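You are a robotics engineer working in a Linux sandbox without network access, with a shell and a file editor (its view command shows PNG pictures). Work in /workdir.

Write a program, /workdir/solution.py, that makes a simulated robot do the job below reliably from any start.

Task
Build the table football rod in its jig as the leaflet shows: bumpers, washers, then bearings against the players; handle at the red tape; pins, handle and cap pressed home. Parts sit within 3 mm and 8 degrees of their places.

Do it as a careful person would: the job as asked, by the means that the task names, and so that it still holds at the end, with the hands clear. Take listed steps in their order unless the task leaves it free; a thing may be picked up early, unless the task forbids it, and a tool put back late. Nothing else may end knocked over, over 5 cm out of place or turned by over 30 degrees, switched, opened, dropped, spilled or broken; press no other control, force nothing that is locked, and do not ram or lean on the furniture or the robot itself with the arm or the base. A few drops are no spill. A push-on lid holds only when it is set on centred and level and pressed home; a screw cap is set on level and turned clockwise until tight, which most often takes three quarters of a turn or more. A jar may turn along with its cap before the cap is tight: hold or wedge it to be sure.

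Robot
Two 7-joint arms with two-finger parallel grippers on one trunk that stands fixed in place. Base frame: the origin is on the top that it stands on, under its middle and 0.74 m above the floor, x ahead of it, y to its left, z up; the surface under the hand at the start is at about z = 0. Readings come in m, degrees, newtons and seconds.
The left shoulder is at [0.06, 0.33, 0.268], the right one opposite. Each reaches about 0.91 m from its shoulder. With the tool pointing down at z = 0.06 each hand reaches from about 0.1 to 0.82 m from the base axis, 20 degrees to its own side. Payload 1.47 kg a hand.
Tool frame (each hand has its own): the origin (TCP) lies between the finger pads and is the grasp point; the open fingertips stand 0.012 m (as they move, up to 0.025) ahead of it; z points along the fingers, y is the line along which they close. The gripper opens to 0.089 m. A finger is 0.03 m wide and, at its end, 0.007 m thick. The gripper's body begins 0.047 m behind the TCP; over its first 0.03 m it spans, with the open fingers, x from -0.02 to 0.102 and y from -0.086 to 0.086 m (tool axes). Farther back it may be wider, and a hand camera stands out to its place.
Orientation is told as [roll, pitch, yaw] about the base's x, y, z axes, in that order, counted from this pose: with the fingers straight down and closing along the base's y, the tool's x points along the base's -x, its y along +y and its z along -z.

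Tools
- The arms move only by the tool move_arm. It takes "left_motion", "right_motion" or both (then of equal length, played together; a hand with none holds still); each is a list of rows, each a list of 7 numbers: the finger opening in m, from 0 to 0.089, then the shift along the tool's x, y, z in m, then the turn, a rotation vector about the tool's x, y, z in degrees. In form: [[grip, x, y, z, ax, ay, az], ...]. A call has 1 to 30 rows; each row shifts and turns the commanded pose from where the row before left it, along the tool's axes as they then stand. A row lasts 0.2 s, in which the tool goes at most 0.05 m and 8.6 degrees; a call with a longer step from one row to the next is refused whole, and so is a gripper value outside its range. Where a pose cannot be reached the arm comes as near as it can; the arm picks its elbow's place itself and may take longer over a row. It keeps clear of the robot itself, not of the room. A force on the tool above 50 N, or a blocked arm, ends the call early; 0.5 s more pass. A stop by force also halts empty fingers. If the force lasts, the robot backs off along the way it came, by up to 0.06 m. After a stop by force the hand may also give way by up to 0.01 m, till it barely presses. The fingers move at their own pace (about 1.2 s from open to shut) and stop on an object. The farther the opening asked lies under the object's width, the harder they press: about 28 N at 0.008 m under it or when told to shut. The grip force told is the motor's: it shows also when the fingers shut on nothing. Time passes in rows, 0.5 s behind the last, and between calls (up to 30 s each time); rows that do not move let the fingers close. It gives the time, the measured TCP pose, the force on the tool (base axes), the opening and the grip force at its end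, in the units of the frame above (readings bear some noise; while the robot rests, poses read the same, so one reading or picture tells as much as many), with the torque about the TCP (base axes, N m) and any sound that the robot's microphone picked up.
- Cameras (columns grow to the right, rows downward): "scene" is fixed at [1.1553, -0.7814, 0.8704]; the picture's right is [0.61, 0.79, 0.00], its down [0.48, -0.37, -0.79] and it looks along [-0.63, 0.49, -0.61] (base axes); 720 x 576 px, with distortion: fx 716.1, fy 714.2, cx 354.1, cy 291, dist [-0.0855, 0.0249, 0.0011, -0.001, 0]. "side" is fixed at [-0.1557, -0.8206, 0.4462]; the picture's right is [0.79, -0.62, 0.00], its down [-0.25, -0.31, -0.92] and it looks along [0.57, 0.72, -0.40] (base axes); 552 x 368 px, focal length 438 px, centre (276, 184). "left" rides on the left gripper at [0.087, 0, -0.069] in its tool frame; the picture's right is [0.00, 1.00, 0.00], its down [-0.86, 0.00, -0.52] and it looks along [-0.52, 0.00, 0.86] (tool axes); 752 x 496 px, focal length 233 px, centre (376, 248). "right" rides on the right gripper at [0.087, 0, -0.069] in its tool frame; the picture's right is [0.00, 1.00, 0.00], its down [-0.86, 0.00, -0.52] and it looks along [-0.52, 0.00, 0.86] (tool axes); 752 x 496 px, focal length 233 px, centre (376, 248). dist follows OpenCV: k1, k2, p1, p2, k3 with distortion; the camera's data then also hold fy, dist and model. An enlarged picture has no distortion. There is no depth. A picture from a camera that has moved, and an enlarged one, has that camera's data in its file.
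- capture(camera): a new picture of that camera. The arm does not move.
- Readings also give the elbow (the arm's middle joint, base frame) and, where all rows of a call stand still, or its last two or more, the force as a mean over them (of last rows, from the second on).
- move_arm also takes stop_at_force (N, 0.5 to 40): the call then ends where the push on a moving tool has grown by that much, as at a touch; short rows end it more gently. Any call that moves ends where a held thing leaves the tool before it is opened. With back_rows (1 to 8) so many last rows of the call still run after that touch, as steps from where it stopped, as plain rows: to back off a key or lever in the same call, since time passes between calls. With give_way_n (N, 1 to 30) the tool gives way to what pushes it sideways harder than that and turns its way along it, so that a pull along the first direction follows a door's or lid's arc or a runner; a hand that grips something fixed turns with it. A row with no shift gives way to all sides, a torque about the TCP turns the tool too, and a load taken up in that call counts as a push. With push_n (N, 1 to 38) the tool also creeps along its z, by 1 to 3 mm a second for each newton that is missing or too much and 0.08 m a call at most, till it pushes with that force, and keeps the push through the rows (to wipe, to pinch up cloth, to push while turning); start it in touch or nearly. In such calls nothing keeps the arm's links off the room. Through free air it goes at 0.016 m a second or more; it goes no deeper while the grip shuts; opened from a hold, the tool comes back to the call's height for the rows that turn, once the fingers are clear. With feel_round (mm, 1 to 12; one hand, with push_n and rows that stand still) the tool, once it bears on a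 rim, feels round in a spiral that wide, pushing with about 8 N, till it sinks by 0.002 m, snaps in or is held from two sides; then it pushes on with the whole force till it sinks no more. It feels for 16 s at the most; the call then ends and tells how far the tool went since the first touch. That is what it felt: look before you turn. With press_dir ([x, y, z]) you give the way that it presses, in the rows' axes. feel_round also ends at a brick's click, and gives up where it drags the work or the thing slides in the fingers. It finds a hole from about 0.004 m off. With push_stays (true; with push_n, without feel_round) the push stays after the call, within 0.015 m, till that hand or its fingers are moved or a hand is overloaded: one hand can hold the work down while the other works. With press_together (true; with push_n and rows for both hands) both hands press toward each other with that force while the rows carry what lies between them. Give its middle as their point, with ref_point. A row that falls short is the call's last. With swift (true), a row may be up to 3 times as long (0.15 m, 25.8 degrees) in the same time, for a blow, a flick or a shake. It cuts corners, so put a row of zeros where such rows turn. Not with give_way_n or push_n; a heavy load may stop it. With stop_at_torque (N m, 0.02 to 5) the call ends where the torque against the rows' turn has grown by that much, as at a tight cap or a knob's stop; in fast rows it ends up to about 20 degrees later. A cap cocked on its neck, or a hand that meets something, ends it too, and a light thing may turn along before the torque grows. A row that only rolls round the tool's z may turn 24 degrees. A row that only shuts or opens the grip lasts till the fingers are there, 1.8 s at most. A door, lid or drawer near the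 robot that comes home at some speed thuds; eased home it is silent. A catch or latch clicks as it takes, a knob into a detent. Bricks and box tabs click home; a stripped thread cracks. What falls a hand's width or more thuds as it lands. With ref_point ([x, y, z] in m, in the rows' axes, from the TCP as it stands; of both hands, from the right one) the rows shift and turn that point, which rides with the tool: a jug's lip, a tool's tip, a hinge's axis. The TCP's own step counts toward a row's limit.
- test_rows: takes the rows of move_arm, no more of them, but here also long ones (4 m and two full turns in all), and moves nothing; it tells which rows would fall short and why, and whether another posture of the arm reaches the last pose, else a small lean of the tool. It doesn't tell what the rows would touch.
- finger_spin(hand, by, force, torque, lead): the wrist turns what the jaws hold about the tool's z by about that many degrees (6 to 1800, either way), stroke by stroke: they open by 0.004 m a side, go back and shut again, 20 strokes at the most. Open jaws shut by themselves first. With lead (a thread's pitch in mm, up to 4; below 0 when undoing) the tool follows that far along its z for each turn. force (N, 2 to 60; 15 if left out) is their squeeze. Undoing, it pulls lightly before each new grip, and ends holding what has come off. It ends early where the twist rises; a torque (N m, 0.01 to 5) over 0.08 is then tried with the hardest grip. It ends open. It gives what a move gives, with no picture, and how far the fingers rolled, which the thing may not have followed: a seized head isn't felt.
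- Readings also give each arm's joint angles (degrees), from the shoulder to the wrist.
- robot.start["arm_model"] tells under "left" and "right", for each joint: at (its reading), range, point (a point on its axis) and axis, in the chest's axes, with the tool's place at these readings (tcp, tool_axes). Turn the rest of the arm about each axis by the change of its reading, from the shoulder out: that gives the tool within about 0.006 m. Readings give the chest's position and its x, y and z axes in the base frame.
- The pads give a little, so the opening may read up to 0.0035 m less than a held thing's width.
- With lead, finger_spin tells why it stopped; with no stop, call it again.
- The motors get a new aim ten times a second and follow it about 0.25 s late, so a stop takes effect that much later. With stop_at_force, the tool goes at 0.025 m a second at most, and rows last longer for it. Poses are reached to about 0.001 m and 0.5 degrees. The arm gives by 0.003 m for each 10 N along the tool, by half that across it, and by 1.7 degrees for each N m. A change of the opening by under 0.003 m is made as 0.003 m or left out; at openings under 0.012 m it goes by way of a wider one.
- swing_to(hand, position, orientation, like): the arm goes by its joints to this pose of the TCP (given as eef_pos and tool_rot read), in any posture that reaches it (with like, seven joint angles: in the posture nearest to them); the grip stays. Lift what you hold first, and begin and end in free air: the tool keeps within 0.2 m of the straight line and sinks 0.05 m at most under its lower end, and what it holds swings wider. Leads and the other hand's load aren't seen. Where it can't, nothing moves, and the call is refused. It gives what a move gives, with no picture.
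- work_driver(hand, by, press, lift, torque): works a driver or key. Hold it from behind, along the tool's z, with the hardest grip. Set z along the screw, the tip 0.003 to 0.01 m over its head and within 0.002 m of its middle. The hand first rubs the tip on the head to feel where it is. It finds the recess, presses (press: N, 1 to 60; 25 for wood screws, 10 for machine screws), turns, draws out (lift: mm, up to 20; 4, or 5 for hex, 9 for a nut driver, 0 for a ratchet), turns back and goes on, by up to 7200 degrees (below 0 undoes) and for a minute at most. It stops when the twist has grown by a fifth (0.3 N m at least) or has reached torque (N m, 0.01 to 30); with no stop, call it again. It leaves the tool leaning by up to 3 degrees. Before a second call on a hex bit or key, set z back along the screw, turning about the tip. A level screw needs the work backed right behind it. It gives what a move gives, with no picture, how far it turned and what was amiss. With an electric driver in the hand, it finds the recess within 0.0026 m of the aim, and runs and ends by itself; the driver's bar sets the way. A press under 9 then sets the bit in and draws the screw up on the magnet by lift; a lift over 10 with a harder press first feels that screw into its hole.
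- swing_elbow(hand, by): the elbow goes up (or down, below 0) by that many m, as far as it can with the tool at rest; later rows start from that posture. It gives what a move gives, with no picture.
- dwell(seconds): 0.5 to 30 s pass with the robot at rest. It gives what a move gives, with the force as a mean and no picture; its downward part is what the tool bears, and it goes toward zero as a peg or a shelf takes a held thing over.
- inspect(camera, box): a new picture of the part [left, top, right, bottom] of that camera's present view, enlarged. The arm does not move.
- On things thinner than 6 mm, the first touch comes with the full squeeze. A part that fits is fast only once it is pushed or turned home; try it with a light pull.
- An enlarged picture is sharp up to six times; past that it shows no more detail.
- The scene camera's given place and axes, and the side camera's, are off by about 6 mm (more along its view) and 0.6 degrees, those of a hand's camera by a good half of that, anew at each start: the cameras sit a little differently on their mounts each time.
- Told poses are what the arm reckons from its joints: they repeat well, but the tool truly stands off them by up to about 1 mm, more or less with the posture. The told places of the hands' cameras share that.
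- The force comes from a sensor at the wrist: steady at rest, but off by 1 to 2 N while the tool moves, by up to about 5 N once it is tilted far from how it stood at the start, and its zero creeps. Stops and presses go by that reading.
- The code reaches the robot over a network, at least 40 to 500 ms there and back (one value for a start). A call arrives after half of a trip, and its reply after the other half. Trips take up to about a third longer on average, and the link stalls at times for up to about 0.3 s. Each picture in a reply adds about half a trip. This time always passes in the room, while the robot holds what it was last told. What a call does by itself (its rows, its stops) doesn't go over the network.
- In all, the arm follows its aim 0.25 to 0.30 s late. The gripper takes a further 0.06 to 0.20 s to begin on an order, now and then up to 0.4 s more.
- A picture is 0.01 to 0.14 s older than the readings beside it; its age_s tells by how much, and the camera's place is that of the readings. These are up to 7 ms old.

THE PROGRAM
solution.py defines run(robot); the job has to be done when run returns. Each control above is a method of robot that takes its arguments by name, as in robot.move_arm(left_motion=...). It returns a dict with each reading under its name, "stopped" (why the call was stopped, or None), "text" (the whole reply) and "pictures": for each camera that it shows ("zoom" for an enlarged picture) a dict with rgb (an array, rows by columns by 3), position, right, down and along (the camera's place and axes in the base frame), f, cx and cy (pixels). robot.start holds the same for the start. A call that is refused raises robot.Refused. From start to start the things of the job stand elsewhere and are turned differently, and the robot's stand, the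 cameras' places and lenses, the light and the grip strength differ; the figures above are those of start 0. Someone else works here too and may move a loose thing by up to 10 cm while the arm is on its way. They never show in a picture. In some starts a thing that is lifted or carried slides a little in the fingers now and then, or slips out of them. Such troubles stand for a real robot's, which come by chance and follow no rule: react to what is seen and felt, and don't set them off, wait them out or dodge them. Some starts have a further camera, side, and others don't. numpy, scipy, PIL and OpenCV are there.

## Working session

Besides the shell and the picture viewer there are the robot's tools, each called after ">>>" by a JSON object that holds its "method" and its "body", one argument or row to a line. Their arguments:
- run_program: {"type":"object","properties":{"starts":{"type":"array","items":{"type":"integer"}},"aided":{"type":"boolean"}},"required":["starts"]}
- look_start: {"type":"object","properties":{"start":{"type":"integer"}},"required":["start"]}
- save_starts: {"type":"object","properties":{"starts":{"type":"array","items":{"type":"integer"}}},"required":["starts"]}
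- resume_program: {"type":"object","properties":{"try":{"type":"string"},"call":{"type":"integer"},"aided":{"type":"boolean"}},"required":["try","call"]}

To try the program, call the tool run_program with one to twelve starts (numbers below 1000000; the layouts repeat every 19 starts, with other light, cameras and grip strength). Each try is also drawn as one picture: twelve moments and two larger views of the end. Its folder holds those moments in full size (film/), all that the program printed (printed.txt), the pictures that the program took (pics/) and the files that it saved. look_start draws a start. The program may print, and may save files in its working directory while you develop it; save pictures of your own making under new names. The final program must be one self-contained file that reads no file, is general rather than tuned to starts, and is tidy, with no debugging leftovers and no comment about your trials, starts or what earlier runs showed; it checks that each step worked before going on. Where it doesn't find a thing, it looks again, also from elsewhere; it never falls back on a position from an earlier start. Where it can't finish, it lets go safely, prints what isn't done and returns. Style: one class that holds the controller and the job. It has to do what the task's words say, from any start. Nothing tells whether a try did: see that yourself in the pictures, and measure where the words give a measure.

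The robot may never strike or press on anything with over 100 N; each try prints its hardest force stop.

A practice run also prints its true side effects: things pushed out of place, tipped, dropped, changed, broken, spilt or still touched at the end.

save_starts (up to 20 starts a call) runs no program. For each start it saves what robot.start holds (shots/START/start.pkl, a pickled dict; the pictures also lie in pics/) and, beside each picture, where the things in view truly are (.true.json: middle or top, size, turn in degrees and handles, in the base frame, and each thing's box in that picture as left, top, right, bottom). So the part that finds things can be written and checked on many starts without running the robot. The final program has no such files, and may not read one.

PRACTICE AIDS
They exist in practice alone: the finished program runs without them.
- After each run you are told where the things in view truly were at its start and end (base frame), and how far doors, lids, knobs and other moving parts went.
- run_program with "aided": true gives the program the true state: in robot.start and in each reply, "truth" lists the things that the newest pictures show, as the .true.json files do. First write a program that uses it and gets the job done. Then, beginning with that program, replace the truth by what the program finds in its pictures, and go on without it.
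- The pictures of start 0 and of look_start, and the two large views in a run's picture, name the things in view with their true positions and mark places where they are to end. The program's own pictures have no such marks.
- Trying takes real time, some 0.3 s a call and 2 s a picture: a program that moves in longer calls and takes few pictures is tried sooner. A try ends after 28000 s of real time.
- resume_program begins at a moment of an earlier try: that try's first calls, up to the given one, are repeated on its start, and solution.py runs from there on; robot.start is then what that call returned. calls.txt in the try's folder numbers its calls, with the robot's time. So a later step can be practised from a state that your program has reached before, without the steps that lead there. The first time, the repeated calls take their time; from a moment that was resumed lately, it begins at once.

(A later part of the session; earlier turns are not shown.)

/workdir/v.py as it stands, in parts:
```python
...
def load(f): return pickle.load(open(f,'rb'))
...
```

View /workdir/start0/pics/000_scene.png

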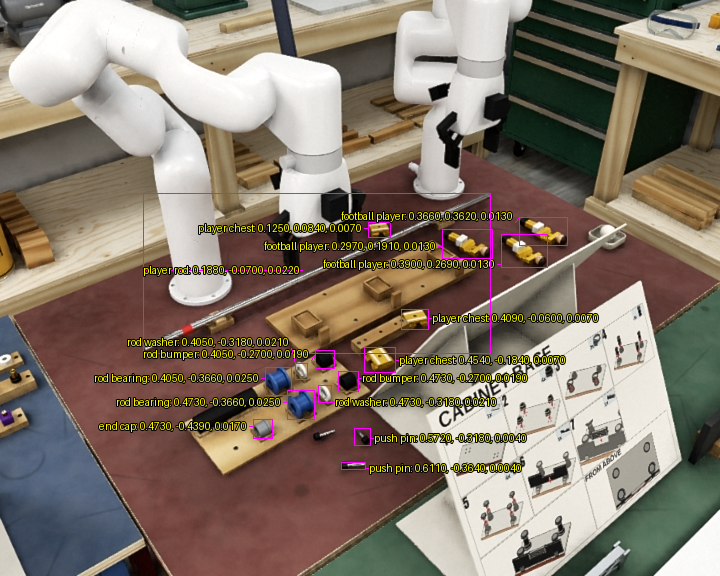

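```bash
cd /workdir && ls start0 start0/pics runs/048_start0 | head -60; cat start0/pics/000_scene.true.json 2>/dev/null | head -c 3000; ls pics | tail -30
```

```text
runs/048_start0:
calls.txt
end.pkl
film
film.png
fits.pkl
log.txt
pics
printed.txt
solution.py
v065.pkl
v066.pkl
v067.pkl
v068.pkl
v069.pkl

start0:
pics

start0/pics:
000_left.json
000_left.png
000_right.json
000_right.png
000_scene.json
000_scene.png
000_side.json
000_side.png
m.png
m0.png
m1.png
m2.png
```

```bash
cd /workdir && for d in runs/029* runs/03* runs/04*; do echo $d; grep TRUTH $d/log.txt | cut -c1-200 | head -3; done 2>/dev/null | head -70; cat runs/048_start0/printed.txt | head; cat shots/0/pics/*scene.true.json | python3 -c "
import json,sys
d=json.load(sys.stdin)
for x in (d if isinstance(d,list) else d.get('things',d)):
    if 'cap' in x['name'] or 'pin' in x['name'] or 'rod' ==x['name'][-3:]: print(x)
"
```

```text
runs/029_start0
TRUTH ('player rod', [0.31, -0.071, 0.045], 0.0, 90) ('end cap', [0.31, 0.363, 0.045], 180.0, 90)
TRUTH ('player rod', [0.31, -0.072, 0.046], 0.0, 90) ('end cap', [0.31, 0.363, 0.045], 180.0, 90)
TRUTH ('player rod', [0.31, -0.072, 0.046], 0.0, 90) ('end cap', [0.311, 0.363, 0.045], -180.0, 90)
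runs/030_start0
TRUTH ('player rod', [0.31, -0.071, 0.045], 0.0, 90) ('end cap', [0.31, 0.363, 0.045], -1.0, 90)
TRUTH ('player rod', [0.31, -0.072, 0.046], 1.0, 90) ('end cap', [0.312, 0.363, 0.046], 0.0, 90)
TRUTH ('player rod', [0.31, -0.071, 0.046], 0.0, 90) ('end cap', [0.31, 0.363, 0.046], 0.0, 90)
runs/031_start0
TRUTH ('player rod', [0.31, -0.072, 0.046], 0.0, 90) ('end cap', [0.311, 0.363, 0.046], -179.0, 90)
TRUTH ('player rod', [0.31, -0.072, 0.046], 1.0, 90) ('end cap', [0.31, 0.363, 0.046], -180.0, 90)
TRUTH ('player rod', [0.31, -0.071, 0.046], -1.0, 90) ('end cap', [0.31, 0.363, 0.044], -179.0, 90)
runs/032_start0
TRUTH ('player rod', [0.31, -0.072, 0.046], -3.0, 90) ('end cap', [0.311, 0.363, 0.044], -180.0, 90)
TRUTH ('player rod', [0.31, -0.072, 0.046], -2.0, 90) ('end cap', [0.312, 0.363, 0.045], -180.0, 90)
runs/033_start0
TRUTH ('player rod', [0.31, -0.071, 0.045], 0.0, 90) ('end cap', [0.311, 0.363, 0.045], -180.0, 90)
runs/034_start0
TRUTH ('player rod', [0.31, -0.068, 0.046], -2.0, 90) ('end cap', [0.31, 0.369, 0.044], -162.0, 83)
TRUTH ('player rod', [0.31, -0.07, 0.046], -1.0, 90) ('end cap', [0.309, 0.364, 0.044], -180.0, 90)
TRUTH ('player rod', [0.31, -0.071, 0.046], -1.0, 90) ('end cap', [0.31, 0.363, 0.045], 180.0, 90)
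runs/035_start0
TRUTH ('player rod', [0.31, -0.069, 0.046], 0.0, 90) ('end cap', [0.311, -0.504, 0.045], 1.0, 90)
TRUTH ('player rod', [0.31, -0.071, 0.045], 0.0, 90) ('end cap', [0.31, -0.506, 0.045], 0.0, 90)
runs/036_start0
TRUTH ('player rod', [0.31, -0.071, 0.046], 0.0, 90) ('end cap', [0.31, 0.363, 0.046], -7.0, 90)
TRUTH ('player rod', [0.309, -0.072, 0.047], 7.0, 90) ('end cap', [0.308, 0.363, 0.05], 67.0, 91)
TRUTH ('player rod', [0.31, -0.071, 0.046], 0.0, 90) ('end cap', [0.311, 0.363, 0.045], -1.0, 90)
runs/037_start0
runs/038_start0
runs/039_start0
runs/040_start0
TRUTH ('player rod', [0.311, -0.069, 0.048], 18.0, 91) ('end cap', [0.312, 0.366, 0.053], 180.0, 90)
TRUTH ('player rod', [0.311, -0.069, 0.048], 19.0, 91) ('end cap', [0.312, 0.366, 0.053], 180.0, 90)
TRUTH ('player rod', [0.311, -0.069, 0.049], 16.0, 91) ('end cap', [0.313, 0.366, 0.053], 180.0, 90)
runs/041_start0
TRUTH ('player rod', [0.31, -0.069, 0.045], 0.0, 90) ('end cap', [0.309, 0.365, 0.045], 180.0, 90)
TRUTH ('player rod', [0.31, -0.069, 0.046], 0.0, 90) ('end cap', [0.309, 0.366, 0.045], 180.0, 90)
TRUTH ('player rod', [0.31, -0.07, 0.046], -1.0, 90) ('end cap', [0.309, 0.365, 0.045], 180.0, 90)
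runs/042_start0
TRUTH ('player rod', [0.31, -0.071, 0.045], 0.0, 90) ('end cap', [0.311, 0.366, 0.045], -162.0, 83)
TRUTH ('player rod', [0.31, -0.071, 0.045], 0.0, 90) ('end cap', [0.309, 0.367, 0.045], -167.0, 85)
TRUTH ('player rod', [0.31, -0.071, 0.045], 0.0, 90) ('end cap', [0.309, 0.372, 0.045], -167.0, 85)
runs/043_start0
TRUTH ('player rod', [0.31, -0.071, 0.046], 0.0, 90) ('end cap', [0.311, 0.363, 0.045], -176.0, 88)
TRUTH ('player rod', [0.31, -0.071, 0.045], 0.0, 90) ('end cap', [0.309, 0.364, 0.045], -176.0, 88)
TRUTH ('player rod', [0.31, -0.071, 0.045], 0.0, 90) ('end cap', [0.309, 0.364, 0.045], -176.0, 88)
runs/044_start0
TRUTH ('player rod', [0.31, -0.071, 0.046], 0.0, 90) ('end cap', [0.311, 0.363, 0.045], -180.0, 90)
TRUTH ('player rod', [0.31, -0.069, 0.045], 0.0, 90) ('end cap', [0.309, 0.366, 0.045], -180.0, 90)
runs/045_start0
TRUTH ('player rod', [0.31, -0.072, 0.046], 1.0, 90) ('end cap', [0.31, 0.362, 0.046], -180.0, 90)
TRUTH ('end cap', [0.311, 0.362, 0.045], -180.0, 90)
TRUTH ('end cap', [0.31, 0.362, 0.046], -180.0, 90)
runs/046_start0
TRUTH ('player rod', [0.31, -0.069, 0.045], 0.0, 90)
TRUTH ('player rod', [0.31, -0.069, 0.045], 0.0, 90)
TRUTH ('player rod', [0.31, -0.068, 0.046], -2.0, 90)
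runs/047_start0
TRUTH ('player rod', [0.309, -0.071, 0.045], 180.0, 90) ('end cap', [0.309, 0.363, 0.045], 0.0, 90)
TRUTH ('player rod', [0.31, -0.071, 0.046], 179.0, 90) ('end cap', [0.311, 0.363, 0.046], 0.0, 90)
TRUTH ('player rod', [0.309, -0.071, 0.045], 180.0, 90) ('end cap', [0.309, 0.363, 0.045], 0.0, 90)
runs/048_start0
TRUTH ('player rod', [0.311, -0.069, 0.046], 0.0, 90) ('end cap', [0.473, -0.439, 0.017], -90.0, 90)
TRUTH ('player rod', [0.31, -0.069, 0.048], 0.0, 90) ('end cap', [0.473, -0.439, 0.017], -90.0, 90)
{'name': 'player rod', 'centre': [0.188, -0.07, 0.022], 'size': [0.015, 0.015, 0.88], 'yaw': 90.0, 'tilt': 90, 'foot_top_z': [0.014, 0.029], 'box': [143, 193, 490, 353]}
{'name': 'end cap', 'centre': [0.473, -0.439, 0.017], 'size': [0.022, 0.022, 0.022], 'yaw': -90.0, 'tilt': 90, 'foot_top_z': [0.006, 0.028], 'box': [253, 419, 272, 438]}
{'name': 'push pin', 'centre': [0.572, -0.318, 0.004], 'size': [0.012, 0.012, 0.037], 'yaw': 173.0, 'tilt': 82, 'foot_top_z': [-0.004, 0.013], 'box': [354, 428, 370, 445]}
{'name': 'push pin', 'centre': [0.611, -0.364, 0.004], 'size': [0.012, 0.012, 0.037], 'yaw': 61.0, 'tilt': 82, 'foot_top_z': [-0.004, 0.013], 'box': [341, 462, 365, 469]}
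```

```bash
cd /workdir && grep -h -B6 -A3 'snap' runs/025*/log.txt | grep -v '^ *fit\|pic' | grep 'press\|heard' | sed -e 's/play<//; s/move<//; s/shift<//; s/<logged//; s/<insist//g; s/, /,/g' | cut -c1-190 | head -30; grep -h 'heard' runs/0[234]*/log.txt | sed 's/.*heard/heard/' | sort | uniq -c
```

```text
545 818s press<fit_pin {'stop_at_force': 4.0} L p[311.5,100.5,104.6] r[-0.2,-0.1,45.0] F[-0.7,0.0,-0.1] w0.0/22  STOP stopped in row 17 (left hand): the force on the tool changed by as much 
546 824s press<fit_pin {'stop_at_force': 34.0} L p[311.6,100.1,93.0] r[-0.1,-0.1,45.0] F[-1.5,0.9,2.1] w0.0/22  STOP stopped in row 25 (left hand): the force on the tool passed its limit at 
602 907s press<push_home {'stop_at_force': 5.0} R p[309.6,-296.4,61.7] r[-0.1,0.1,90.0] F[0.4,0.0,0.2] w20.9/0  STOP stopped in row 12 (right hand): the force on the tool changed by as much 
752 1099s press<push_home {'stop_at_force': 5.0} L p[309.8,156.4,62.1] r[0.1,0.0,-90.1] F[-0.8,0.7,0.2] w20.9/0  STOP stopped in row 14 (left hand): the force on the tool changed by as much 
      5 heard: snap
      1 heard: snap | stops so far: 2, the hardest at 50 N
```

```bash
cd /workdir && cat src/b_sight.py; cat off.py vw.py
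```

```text
def tone(rgb):
    """Brightness and two hues on a log scale, on which light and colour cast only add a constant."""
    mix = np.array([[0.2, 1.0, 0.0], [0.2, -1.0, 1.0], [0.2, 0.0, -1.0]], np.float32)
    return np.log(np.asarray(rgb, np.float32) + 10.0) @ mix


TONES = {name: tone(rgb) for name, rgb in COLOURS.items()}
MAIN_COLOURS = ["table", "wood", "yellow", "white", "black", "blue", "grey", "red"]
CELL = 0.002


def likeness(seen, expected):
    """1 where a contrast is the expected one, 0 where there is none, below 0 where it is opposite."""
    return 2.0 * (seen * expected).sum(-1) / ((seen ** 2).sum(-1) + (expected ** 2).sum(-1) + 1e-6)


def sample(image, pixels):
    flat = pixels.reshape(pixels.shape[0], -1, 2).astype(np.float32)
    values = cv2.remap(image, flat[..., 0], flat[..., 1], cv2.INTER_LINEAR, borderMode=cv2.BORDER_REPLICATE)
    return values.reshape(*pixels.shape[:-1], -1)


def depth_of(view, points):
    return (points - spot(view.pose)) @ axis(view.pose, 2)


def in_view(view, points, margin=2.0):
    pixels = project(view, points)
    return ((pixels > margin) & (pixels < view.size - margin)).all(-1) & (depth_of(view, points) > 0.02)


def first_hits(view, pixels, solids):
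    """Which of the solids, pairs of a pose and a piece, each line of sight meets first; -1 for none."""
    rays, eye = sight(view, pixels), spot(view.pose)
    rays /= np.linalg.norm(rays, axis=1, keepdims=True)
    nearest, owner = np.full(len(rays), np.inf), np.full(len(rays), -1)
    for index, (pose, part) in enumerate(solids):
        middle = placed(pose, (part.low + part.high) / 2) - eye
        close = np.flatnonzero(middle @ middle - (rays @ middle) ** 2 < ((part.high - part.low) ** 2).sum() / 4)
        if len(close):
            normals = part.planes[:, :3] @ pose[:3, :3].T
            slopes = rays[close] @ normals.T + 1e-12
            ways = (normals @ (spot(pose) - eye) - part.planes[:, 3]) / slopes
            enter = np.where(slopes < 0, ways, 0.0).max(1)
            hit = (enter < np.where(slopes > 0, ways, np.inf).min(1)) & (enter < nearest[close])
            nearest[close[hit]], owner[close[hit]] = enter[hit], index
    return owner


def outline(view, kind, pose, scenery=()):
    """The edges that a thing shows in a view: points in its frame, outward normals in the picture,
    pixels to the metre, and the contrasts across them for each ground that may lie behind."""
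    pieces = DRAWINGS[kind]
    spacing = np.clip(np.linalg.norm(pieces[0].high - pieces[0].low) / 40, 0.0008, 0.005)
    points, normals, owners = [np.zeros((0, 3))], [np.zeros((0, 2))], [np.zeros(0, int)]
    for index, part in enumerate(pieces):
        corners = placed(pose, part.corners)
        if depth_of(view, corners).min() < 0.02:
            continue
        pixels = project(view, corners)
        ring = cv2.convexHull(pixels.astype(np.float32), returnPoints=False)[:, 0]
        after = np.roll(ring, -1)
        sides = pixels[after] - pixels[ring]
        lengths = np.linalg.norm(sides, axis=1) + 1e-9
        ends = np.cumsum(lengths)
        count = max(12, int(ends[-1] * depth_of(view, corners).mean() / view.f / spacing))
        along = (np.arange(count) + 0.5) * ends[-1] / count
        side = np.searchsorted(ends, along)
        share = ((ends[side] - along) / lengths[side])[:, None]
        points.append(part.corners[ring[side]] * share + part.corners[after[side]] * (1 - share))
        normals.append(sides[side][:, ::-1] * [1, -1] / lengths[side, None])
        owners.append(np.full(count, index))
    points, normals, owners = map(np.concatenate, (points, normals, owners))
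    shown = in_view(view, placed(pose, points))
    points, normals, owners = points[shown], normals[shown], owners[shown]
    pixels = project(view, placed(pose, points))
    scale = view.f / depth_of(view, placed(pose, points))
    solids = [(pose, part) for part in pieces] + list(scenery) + view.hidden
    step = normals * scale[:, None] * 0.0004
    inner, outer = first_hits(view, np.concatenate([pixels - step, pixels + step]), solids).reshape(2, -1)
    tones = np.array([TONES[part.colour] for _, part in solids] + [TONES["table"]])
    ground = np.where((outer < 0)[:, None], TONES["wood"], tones[outer])
    contrasts = tones[owners][:, None] - np.stack([tones[outer], ground], 1)
    kept = (inner == owners) & (outer < len(solids) - len(view.hidden)) & (np.linalg.norm(contrasts[:, 0], axis=1) > 0.2)
    return SimpleNamespace(points=points[kept], normals=normals[kept], scale=scale[kept], contrasts=contrasts[kept],
                           share=kept.sum() / max(1, kept.sum() + (~shown).sum()))


def agreement(image, edges, pixels, across):
    """How well the picture shows the edges' contrasts at pixels, given as edges by trials by 2."""
    step = (edges.normals * np.maximum(1.2, across * edges.scale)[:, None])[:, None]
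    seen = sample(image, pixels - step) - sample(image, pixels + step)
    return likeness(seen[:, :, None], edges.contrasts[:, None]).max(2)


def search(view, kind, poses, reach, scenery=(), plane=(X, Y)):
    """The best match among poses that are each shifted within a plane by up to a reach, and its score."""
    step = max(0.0015, reach / 8)
    line = np.arange(-reach, reach + 1e-6, step)
    shifts = np.stack(np.meshgrid(line, line), -1).reshape(-1, 2)
    best = poses[0], -1.0
    for pose in poses:
        edges = outline(view, kind, pose, scenery)
        if len(edges.points) >= 10:
            points = placed(pose, edges.points)
            pixels = project(view, points)
            slopes = np.stack([project(view, points + way * 0.001) - pixels for way in plane], 1) / 0.001
            scores = agreement(view.tones, edges, pixels[:, None] + shifts @ slopes, step).mean(0)
            scores *= min(1.0, edges.share + 0.3)
            if scores.max() > best[1]:
                best = shifted(pose, shifts[scores.argmax()] @ np.array(plane)), float(scores.max())
    return best


def trace(view, edges, pose, reach):
    """Where the picture shows each edge, within a reach of its place, and how surely."""
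    offsets = np.linspace(-reach, reach, 25)
    pixels = project(view, placed(pose, edges.points))[:, None] + (
        edges.normals * edges.scale[:, None])[:, None] * offsets[:, None]
    step = (edges.normals * np.maximum(0.8, 0.00025 * edges.scale)[:, None])[:, None]
    slope = np.linalg.norm(sample(view.smooth, pixels - step) - sample(view.smooth, pixels + step), axis=2)
    sure = np.maximum(agreement(view.tones, edges, pixels, 0.0008), 0.0)
    merit = np.sqrt(slope) * sure ** 2 * np.exp(-0.3 * (offsets / reach) ** 2)
    near = np.abs(offsets - offsets[merit.argmax(1)][:, None]) <= np.maximum(0.0005, 1.5 / edges.scale)[:, None]
    weights = near * slope ** 4 + 1e-9
    weights /= weights.sum(1, keepdims=True)
    return (pixels * weights[..., None]).sum(1), (sure * weights).sum(1)


def fit(views, kind, pose, spread, scenery=(), axes=np.eye(3), reach=0.003):
    """Fits a thing's pose to its edges in some views; returns the pose and a mark from 0 to 1.

    The spread tells how far it may be off along and about the axes, in mm and degrees."""
    sigma = np.array(spread, float) * ([MM] * 3 + [np.pi / 180] * 3)
    pivot = frame(spot(pose), axes)
    values = np.zeros(6)

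    def moved(values):
        return pivot @ twist(values * sigma) @ inverse(pivot) @ pose

    def misses(trial, found):
        return np.concatenate([((project(view, placed(trial, edges.points)) - pixels) * edges.normals).sum(1)
                               / edges.scale for view, edges, pixels, _ in found])

    for width in np.geomspace(reach, 0.0012, 3 if reach < 0.005 else 5):
        found = [(view, outline(view, kind, moved(values), scenery)) for view in views]
        found = [(view, edges, *trace(view, edges, moved(values), width)) for view, edges in found if len(edges.points)]
        if sum(len(edges.points) for _, edges, _, _ in found) < 10:
            return pose, 0.0
        sure = np.concatenate([row[3] for row in found])
        for _ in range(4):
            miss = misses(moved(values), found)
            slopes = np.column_stack([(misses(moved(values + 0.01 * step), found) - miss) / 0.01 if free else 0 * miss
                                      for step, free in zip(np.eye(6), sigma)])
            weights = sure ** 2 / (1.0 + (miss / (width / 3)) ** 2) * 12.0 / len(miss) / 0.0003 ** 2
            values -= np.linalg.solve(slopes.T * weights @ slopes + np.eye(6), slopes.T @ (weights * miss) + values)
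    loose = 0.0005 + 0.5 / np.concatenate([edges.scale for _, edges, _, _ in found])
    return moved(values), float(np.mean(sure / (1.0 + (misses(moved(values), found) / loose) ** 4)))


def level_grid(height):
    """Points of a level plane over all that the arms reach."""
    grid = np.stack(np.meshgrid(np.arange(0.0, 0.72, CELL), np.arange(-0.72, 0.72, CELL), indexing="ij"), -1)
    return np.dstack([grid, np.full(grid.shape[:2], height)])


def colour_names(view):
    """Which of the main colours each pixel of a wide view has, judged beside the table's."""
    points = level_grid(0.0)[30:250:3, 90:-90:3].reshape(-1, 3)
    shown = np.append(project(view, points[in_view(view, points)]), [view.centre], 0)
    seen = sample(view.smooth, shown[None])[0]
    darker = seen[np.argsort(seen.sum(1))[len(seen) // 10:len(seen) * 6 // 10 + 1]]
    gain = np.median(darker, 0) * 1.06 / COLOURS["table"]
    palette = tone(np.minimum(gain * [COLOURS[name] for name in MAIN_COLOURS], 255.0))
    return np.argmin([((view.tones - entry) ** 2).sum(2) for entry in palette], 0)


def mosaic(views, colours, height):
    """How surely each point of a level plane shows one of some colours."""
    grid = level_grid(height)
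    total, weights = np.zeros(grid.shape[:2]), np.full(grid.shape[:2], 0.002)
    for view in views:
        if view.names is None:
            view.names = colour_names(view)
        rays = grid - spot(view.pose)
        weight = in_view(view, grid) * (rays[..., 2] ** 2 / (rays ** 2).sum(-1)) ** 2
        total += weight * sample(np.float32(np.isin(MAIN_COLOURS, colours))[view.names], project(view, grid))[..., 0]
        weights += weight
    return total / weights


def table_top(views):
    """Which points of the level grid lie over the table."""
    shown = cv2.morphologyEx(np.uint8(mosaic(views, ["table"], 0.0) > 0.5), cv2.MORPH_OPEN, np.ones((9, 9)))
    _, labels, stats, _ = cv2.connectedComponentsWithStats(shown)
    large = np.flatnonzero(stats[:, cv2.CC_STAT_AREA] * CELL ** 2 > 0.02)[1:]
    return cv2.fillConvexPoly(np.zeros_like(shown), cv2.convexHull(cv2.findNonZero(np.uint8(np.isin(labels, large)))), 1) > 0


def patches(views, colours, size, height, area):
    """Places on a level plane that show a patch of these colours and this size, the clearest first."""
    inner = np.round(np.array(size[::-1]) / CELL / 2).astype(int) * 2 + 1
    outer = inner + 2 * max(3, inner.min() // 4)
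    shown = mosaic(views, colours, height) * area
    middle = cv2.blur(shown, inner.tolist())
    border = (cv2.blur(shown, outer.tolist()) * outer.prod() - middle * inner.prod()) / (outer.prod() - inner.prod())
    score = cv2.GaussianBlur(middle - border * (1.0 if min(size) < 0.04 else 0.5), (0, 0), 0.7)
    peaks = (score >= cv2.dilate(score, np.ones(np.maximum(inner[::-1], 7)))) & (score > 0.05)
    return level_grid(height)[peaks][np.argsort(-score[peaks])]


def finger_pieces(opening):
    """The fingers as they hide things from the hand's own camera."""
    half, tip = opening / 2 / MM, tip_reach(opening) / MM
    return [block("black", x, (sign * near, sign * far), z) for sign in (-1, 1) for x, near, far, z in (
        (15.5, half - 0.3, half + 7.5, (tip - 40, tip + 0.5)), (10, half, half + 14.5, (tip - 44, tip - 7)),
        (17, half + 1, half + 30, (tip - 70, tip - 34)))]


def make_view(picture, pose, hidden, hand=None):
    smooth = cv2.GaussianBlur(picture["rgb"], (0, 0), 0.9).astype(np.float32)
    return SimpleNamespace(smooth=smooth, tones=tone(smooth), f=picture["f"], pose=pose, hidden=hidden,
                           hand=hand, names=None,
                           centre=np.array([picture["cx"], picture["cy"]]) - 0.5,
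                           size=np.array(smooth.shape[1::-1], float))

# offline: a builder on a saved start
import glob,pickle,time,sys
for _f in sorted(glob.glob('/workdir/src/[a-y]_*.py')): _src=globals().get('_src','')+open(_f).read()
exec(compile(_src,'/workdir/solution.py','exec'))
np.set_printoptions(precision=4,suppress=True,linewidth=160)
def builder(s=0): return RodBuilder(SimpleNamespace(start=pickle.load(open(f'/workdir/shots/{s}/start.pkl','rb'))))
def ckpt(path,cls=None):
    start,d,n=pickle.load(open(path,'rb')); cls=cls or RodBuilder; b=cls.__new__(cls); b.__dict__.update(d); b.robot=SimpleNamespace(start=start); return b
from PIL import Image
def overlay(view,items,size=None,crop=None):
    im=np.clip(view.smooth,0,255).astype(np.uint8).copy(); k=2; im=cv2.resize(im,None,fx=k,fy=k,interpolation=cv2.INTER_CUBIC); allp=[]
    for it in items:
        kind,pose=it[:2]; e=outline(view,kind,pose,it[2] if len(it)>2 else ())
        if not len(e.points): continue
        p=(project(view,placed(pose,e.points))+.5)*k-.5; allp.append(p)
        for q in p: cv2.circle(im,tuple(np.round(q*8).astype(int)),12,(0,255,0),-1,cv2.LINE_AA,3)
    if crop and allp:
        p=np.concatenate(allp); c=(p.min(0)+p.max(0))/2; r=(p.max(0)-p.min(0)).max()*crop/2+10
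        im=cv2.warpAffine(im,np.array([[200/r,0,200-c[0]*200/r],[0,200/r,200-c[1]*200/r]]),(400,400),flags=cv2.INTER_AREA)
    return im
def sheet(ims,cols,w,name='m0',labels=None):
    h=int(max(i.shape[0]*w/i.shape[1] for i in ims)); M=np.zeros((h*((len(ims)+cols-1)//cols),w*cols,3),np.uint8)
    for j,i in enumerate(ims):
        i=cv2.resize(i,(w,int(i.shape[0]*w/i.shape[1])),interpolation=cv2.INTER_AREA)
        if labels: cv2.putText(i,str(labels[j]),(3,14),0,.45,(0,255,255),1,cv2.LINE_AA)
        M[h*(j//cols):h*(j//cols)+i.shape[0],w*(j%cols):w*(j%cols+1)]=i
    Image.fromarray(M).save(f'/workdir/pics/{name}.png')
def unslim(d):
    v=make_view(dict(rgb=d['rgb'],f=d['f'],cx=d['centre'][0]+.5,cy=d['centre'][1]+.5),d['pose'],[(d['tool'],p) for p in finger_pieces(d['width'])],d['hand']); return v
def data(s):
    D=pickle.load(open(glob.glob(f'/workdir/runs/01[09]_start{s}/data.pkl')[0],'rb'))
    if 'tiles' in D:
        c=[t for t in D['truth'] if t['name']=='player rod'][0]['centre'][1]
        return [make_view(p,told_pose(p),[],h) for i,(h,p) in enumerate(D['tiles']) if i%3!=1],[make_view(p,told_pose(p),[],h) for h,p in D['cal']],c
    return [unslim(d) for d in D['survey']],[unslim(d) for d in D['cal']],D['c']
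SETS=(1,6,16,105,106,111,20,14,4,37)
def vload(run,n):
    d=pickle.load(open(glob.glob(f'/workdir/runs/{run}*/v{n:03d}.pkl')[0],'rb')); d['rgb']=cv2.imdecode(d['rgb'],1); v=unslim(d); v.d=d; v.n=n; return v
def fits_of(run):
    out=[]; f=open(glob.glob(f'/workdir/runs/{run}*/fits.pkl')[0],'rb')
    while True:
        try: out.append(pickle.load(f))
        except EOFError: return out
def big(v,kind,pose,r=0.022,at=None,gamma=.6,cut=0,draw=True):
    c=placed(pose,extent(kind)[0] if at is None else at); m=project(v,c); R=v.f*r/depth_of(v,c); k=300/R
    A=np.array([[k,0,300-m[0]*k],[0,k,300-m[1]*k]]); im=cv2.warpAffine(v.d['rgb'],A,(600,600),flags=cv2.INTER_CUBIC); im=(255*(im/255.)**gamma).astype(np.uint8)
    for part in DRAWINGS[kind]*draw:
        if depth_of(v,placed(pose,part.corners)).min()<.02: continue
        p=project(v,placed(pose,part.corners))@A[:,:2].T+A[:,2]; h=cv2.convexHull((p*16).astype(np.int32)); cv2.polylines(im,[h],True,(0,255,0),1,cv2.LINE_AA,4)
    return im[:,cut:600-cut]
# vw.py RUN n n n [-c cols] : views with the fitted outlines (each fit its own tile), 'r' suffix = raw
from off import *
run=sys.argv[1]; F=fits_of(run) if glob.glob(f'/workdir/runs/{run}*/fits.pkl') else []; ims=[];L=[]; cols=4; w=320
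for a in sys.argv[2:]:
    if a[0]=='c': cols=int(a[1:]); continue
    if a[0]=='w': w=int(a[1:]); continue
    n=int(a.rstrip('rl')); v=vload(run,n); fs=[f for f in F if f[0]==n]
    if a.endswith('l'): fs=fs[-1:]
    if a.endswith('r') or not fs: ims.append(v.d['rgb']); L.append(n); continue
    for f in fs: ims.append(overlay(v,[(f[1],f[3])])); L.append('%d %s %.2f'%(n,f[1],f[4]))
sheet(ims,cols,w,labels=L)
```

```bash
cd /workdir && grep  'heard' runs/0[0-4]*/log.txt | sed -e 's/play<//; s/move<//; s/shift<//; s/<logged//; s/<insist//g; s/, /,/g' | cut -c1-210; grep -c . runs/025*/calls.txt; grep -n 'snap\|heard' runs/025*/calls.txt | head
```

```text
runs/022_start0/log.txt:461 700s press_pin<fit_pin {'stop_at_force': 34.0} R p[311.2,-67.9,92.3] r[0.2,0.1,0.1] F[-7.8,-6.7,28.3] w0.0/22   heard: snap
runs/027_start0/log.txt:1105 1610s press<push_home  R p[310.0,-563.6,64.0] r[0.6,-0.7,-90.4] F[-1.3,-16.0,0.2] w0.0/22   heard: snap | stops so far: 2,the hardest at 50 N
runs/028_start0/log.txt:1111 1616s press<push_home  R p[309.1,-564.0,63.8] r[0.4,-0.7,-90.6] F[-0.4,-14.7,-0.3] w0.0/22   heard: snap
runs/044_start0/log.txt:693 1018s press<push_home  R p[310.9,-563.5,64.1] r[0.3,-0.9,-90.6] F[-1.1,-16.9,0.0] w0.0/22   heard: snap
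runs/046_start0/log.txt:750 1078s shift  R p[311.2,-478.2,63.8] r[-0.1,-0.4,-89.9] F[-1.1,-14.0,0.3] w28.3/28   heard: snap
runs/048_start0/log.txt:620 929s press<push_home  R p[312.1,-563.6,63.8] r[0.4,-0.9,-90.3] F[-1.4,-17.9,-0.4] w0.0/22   heard: snap
756
```

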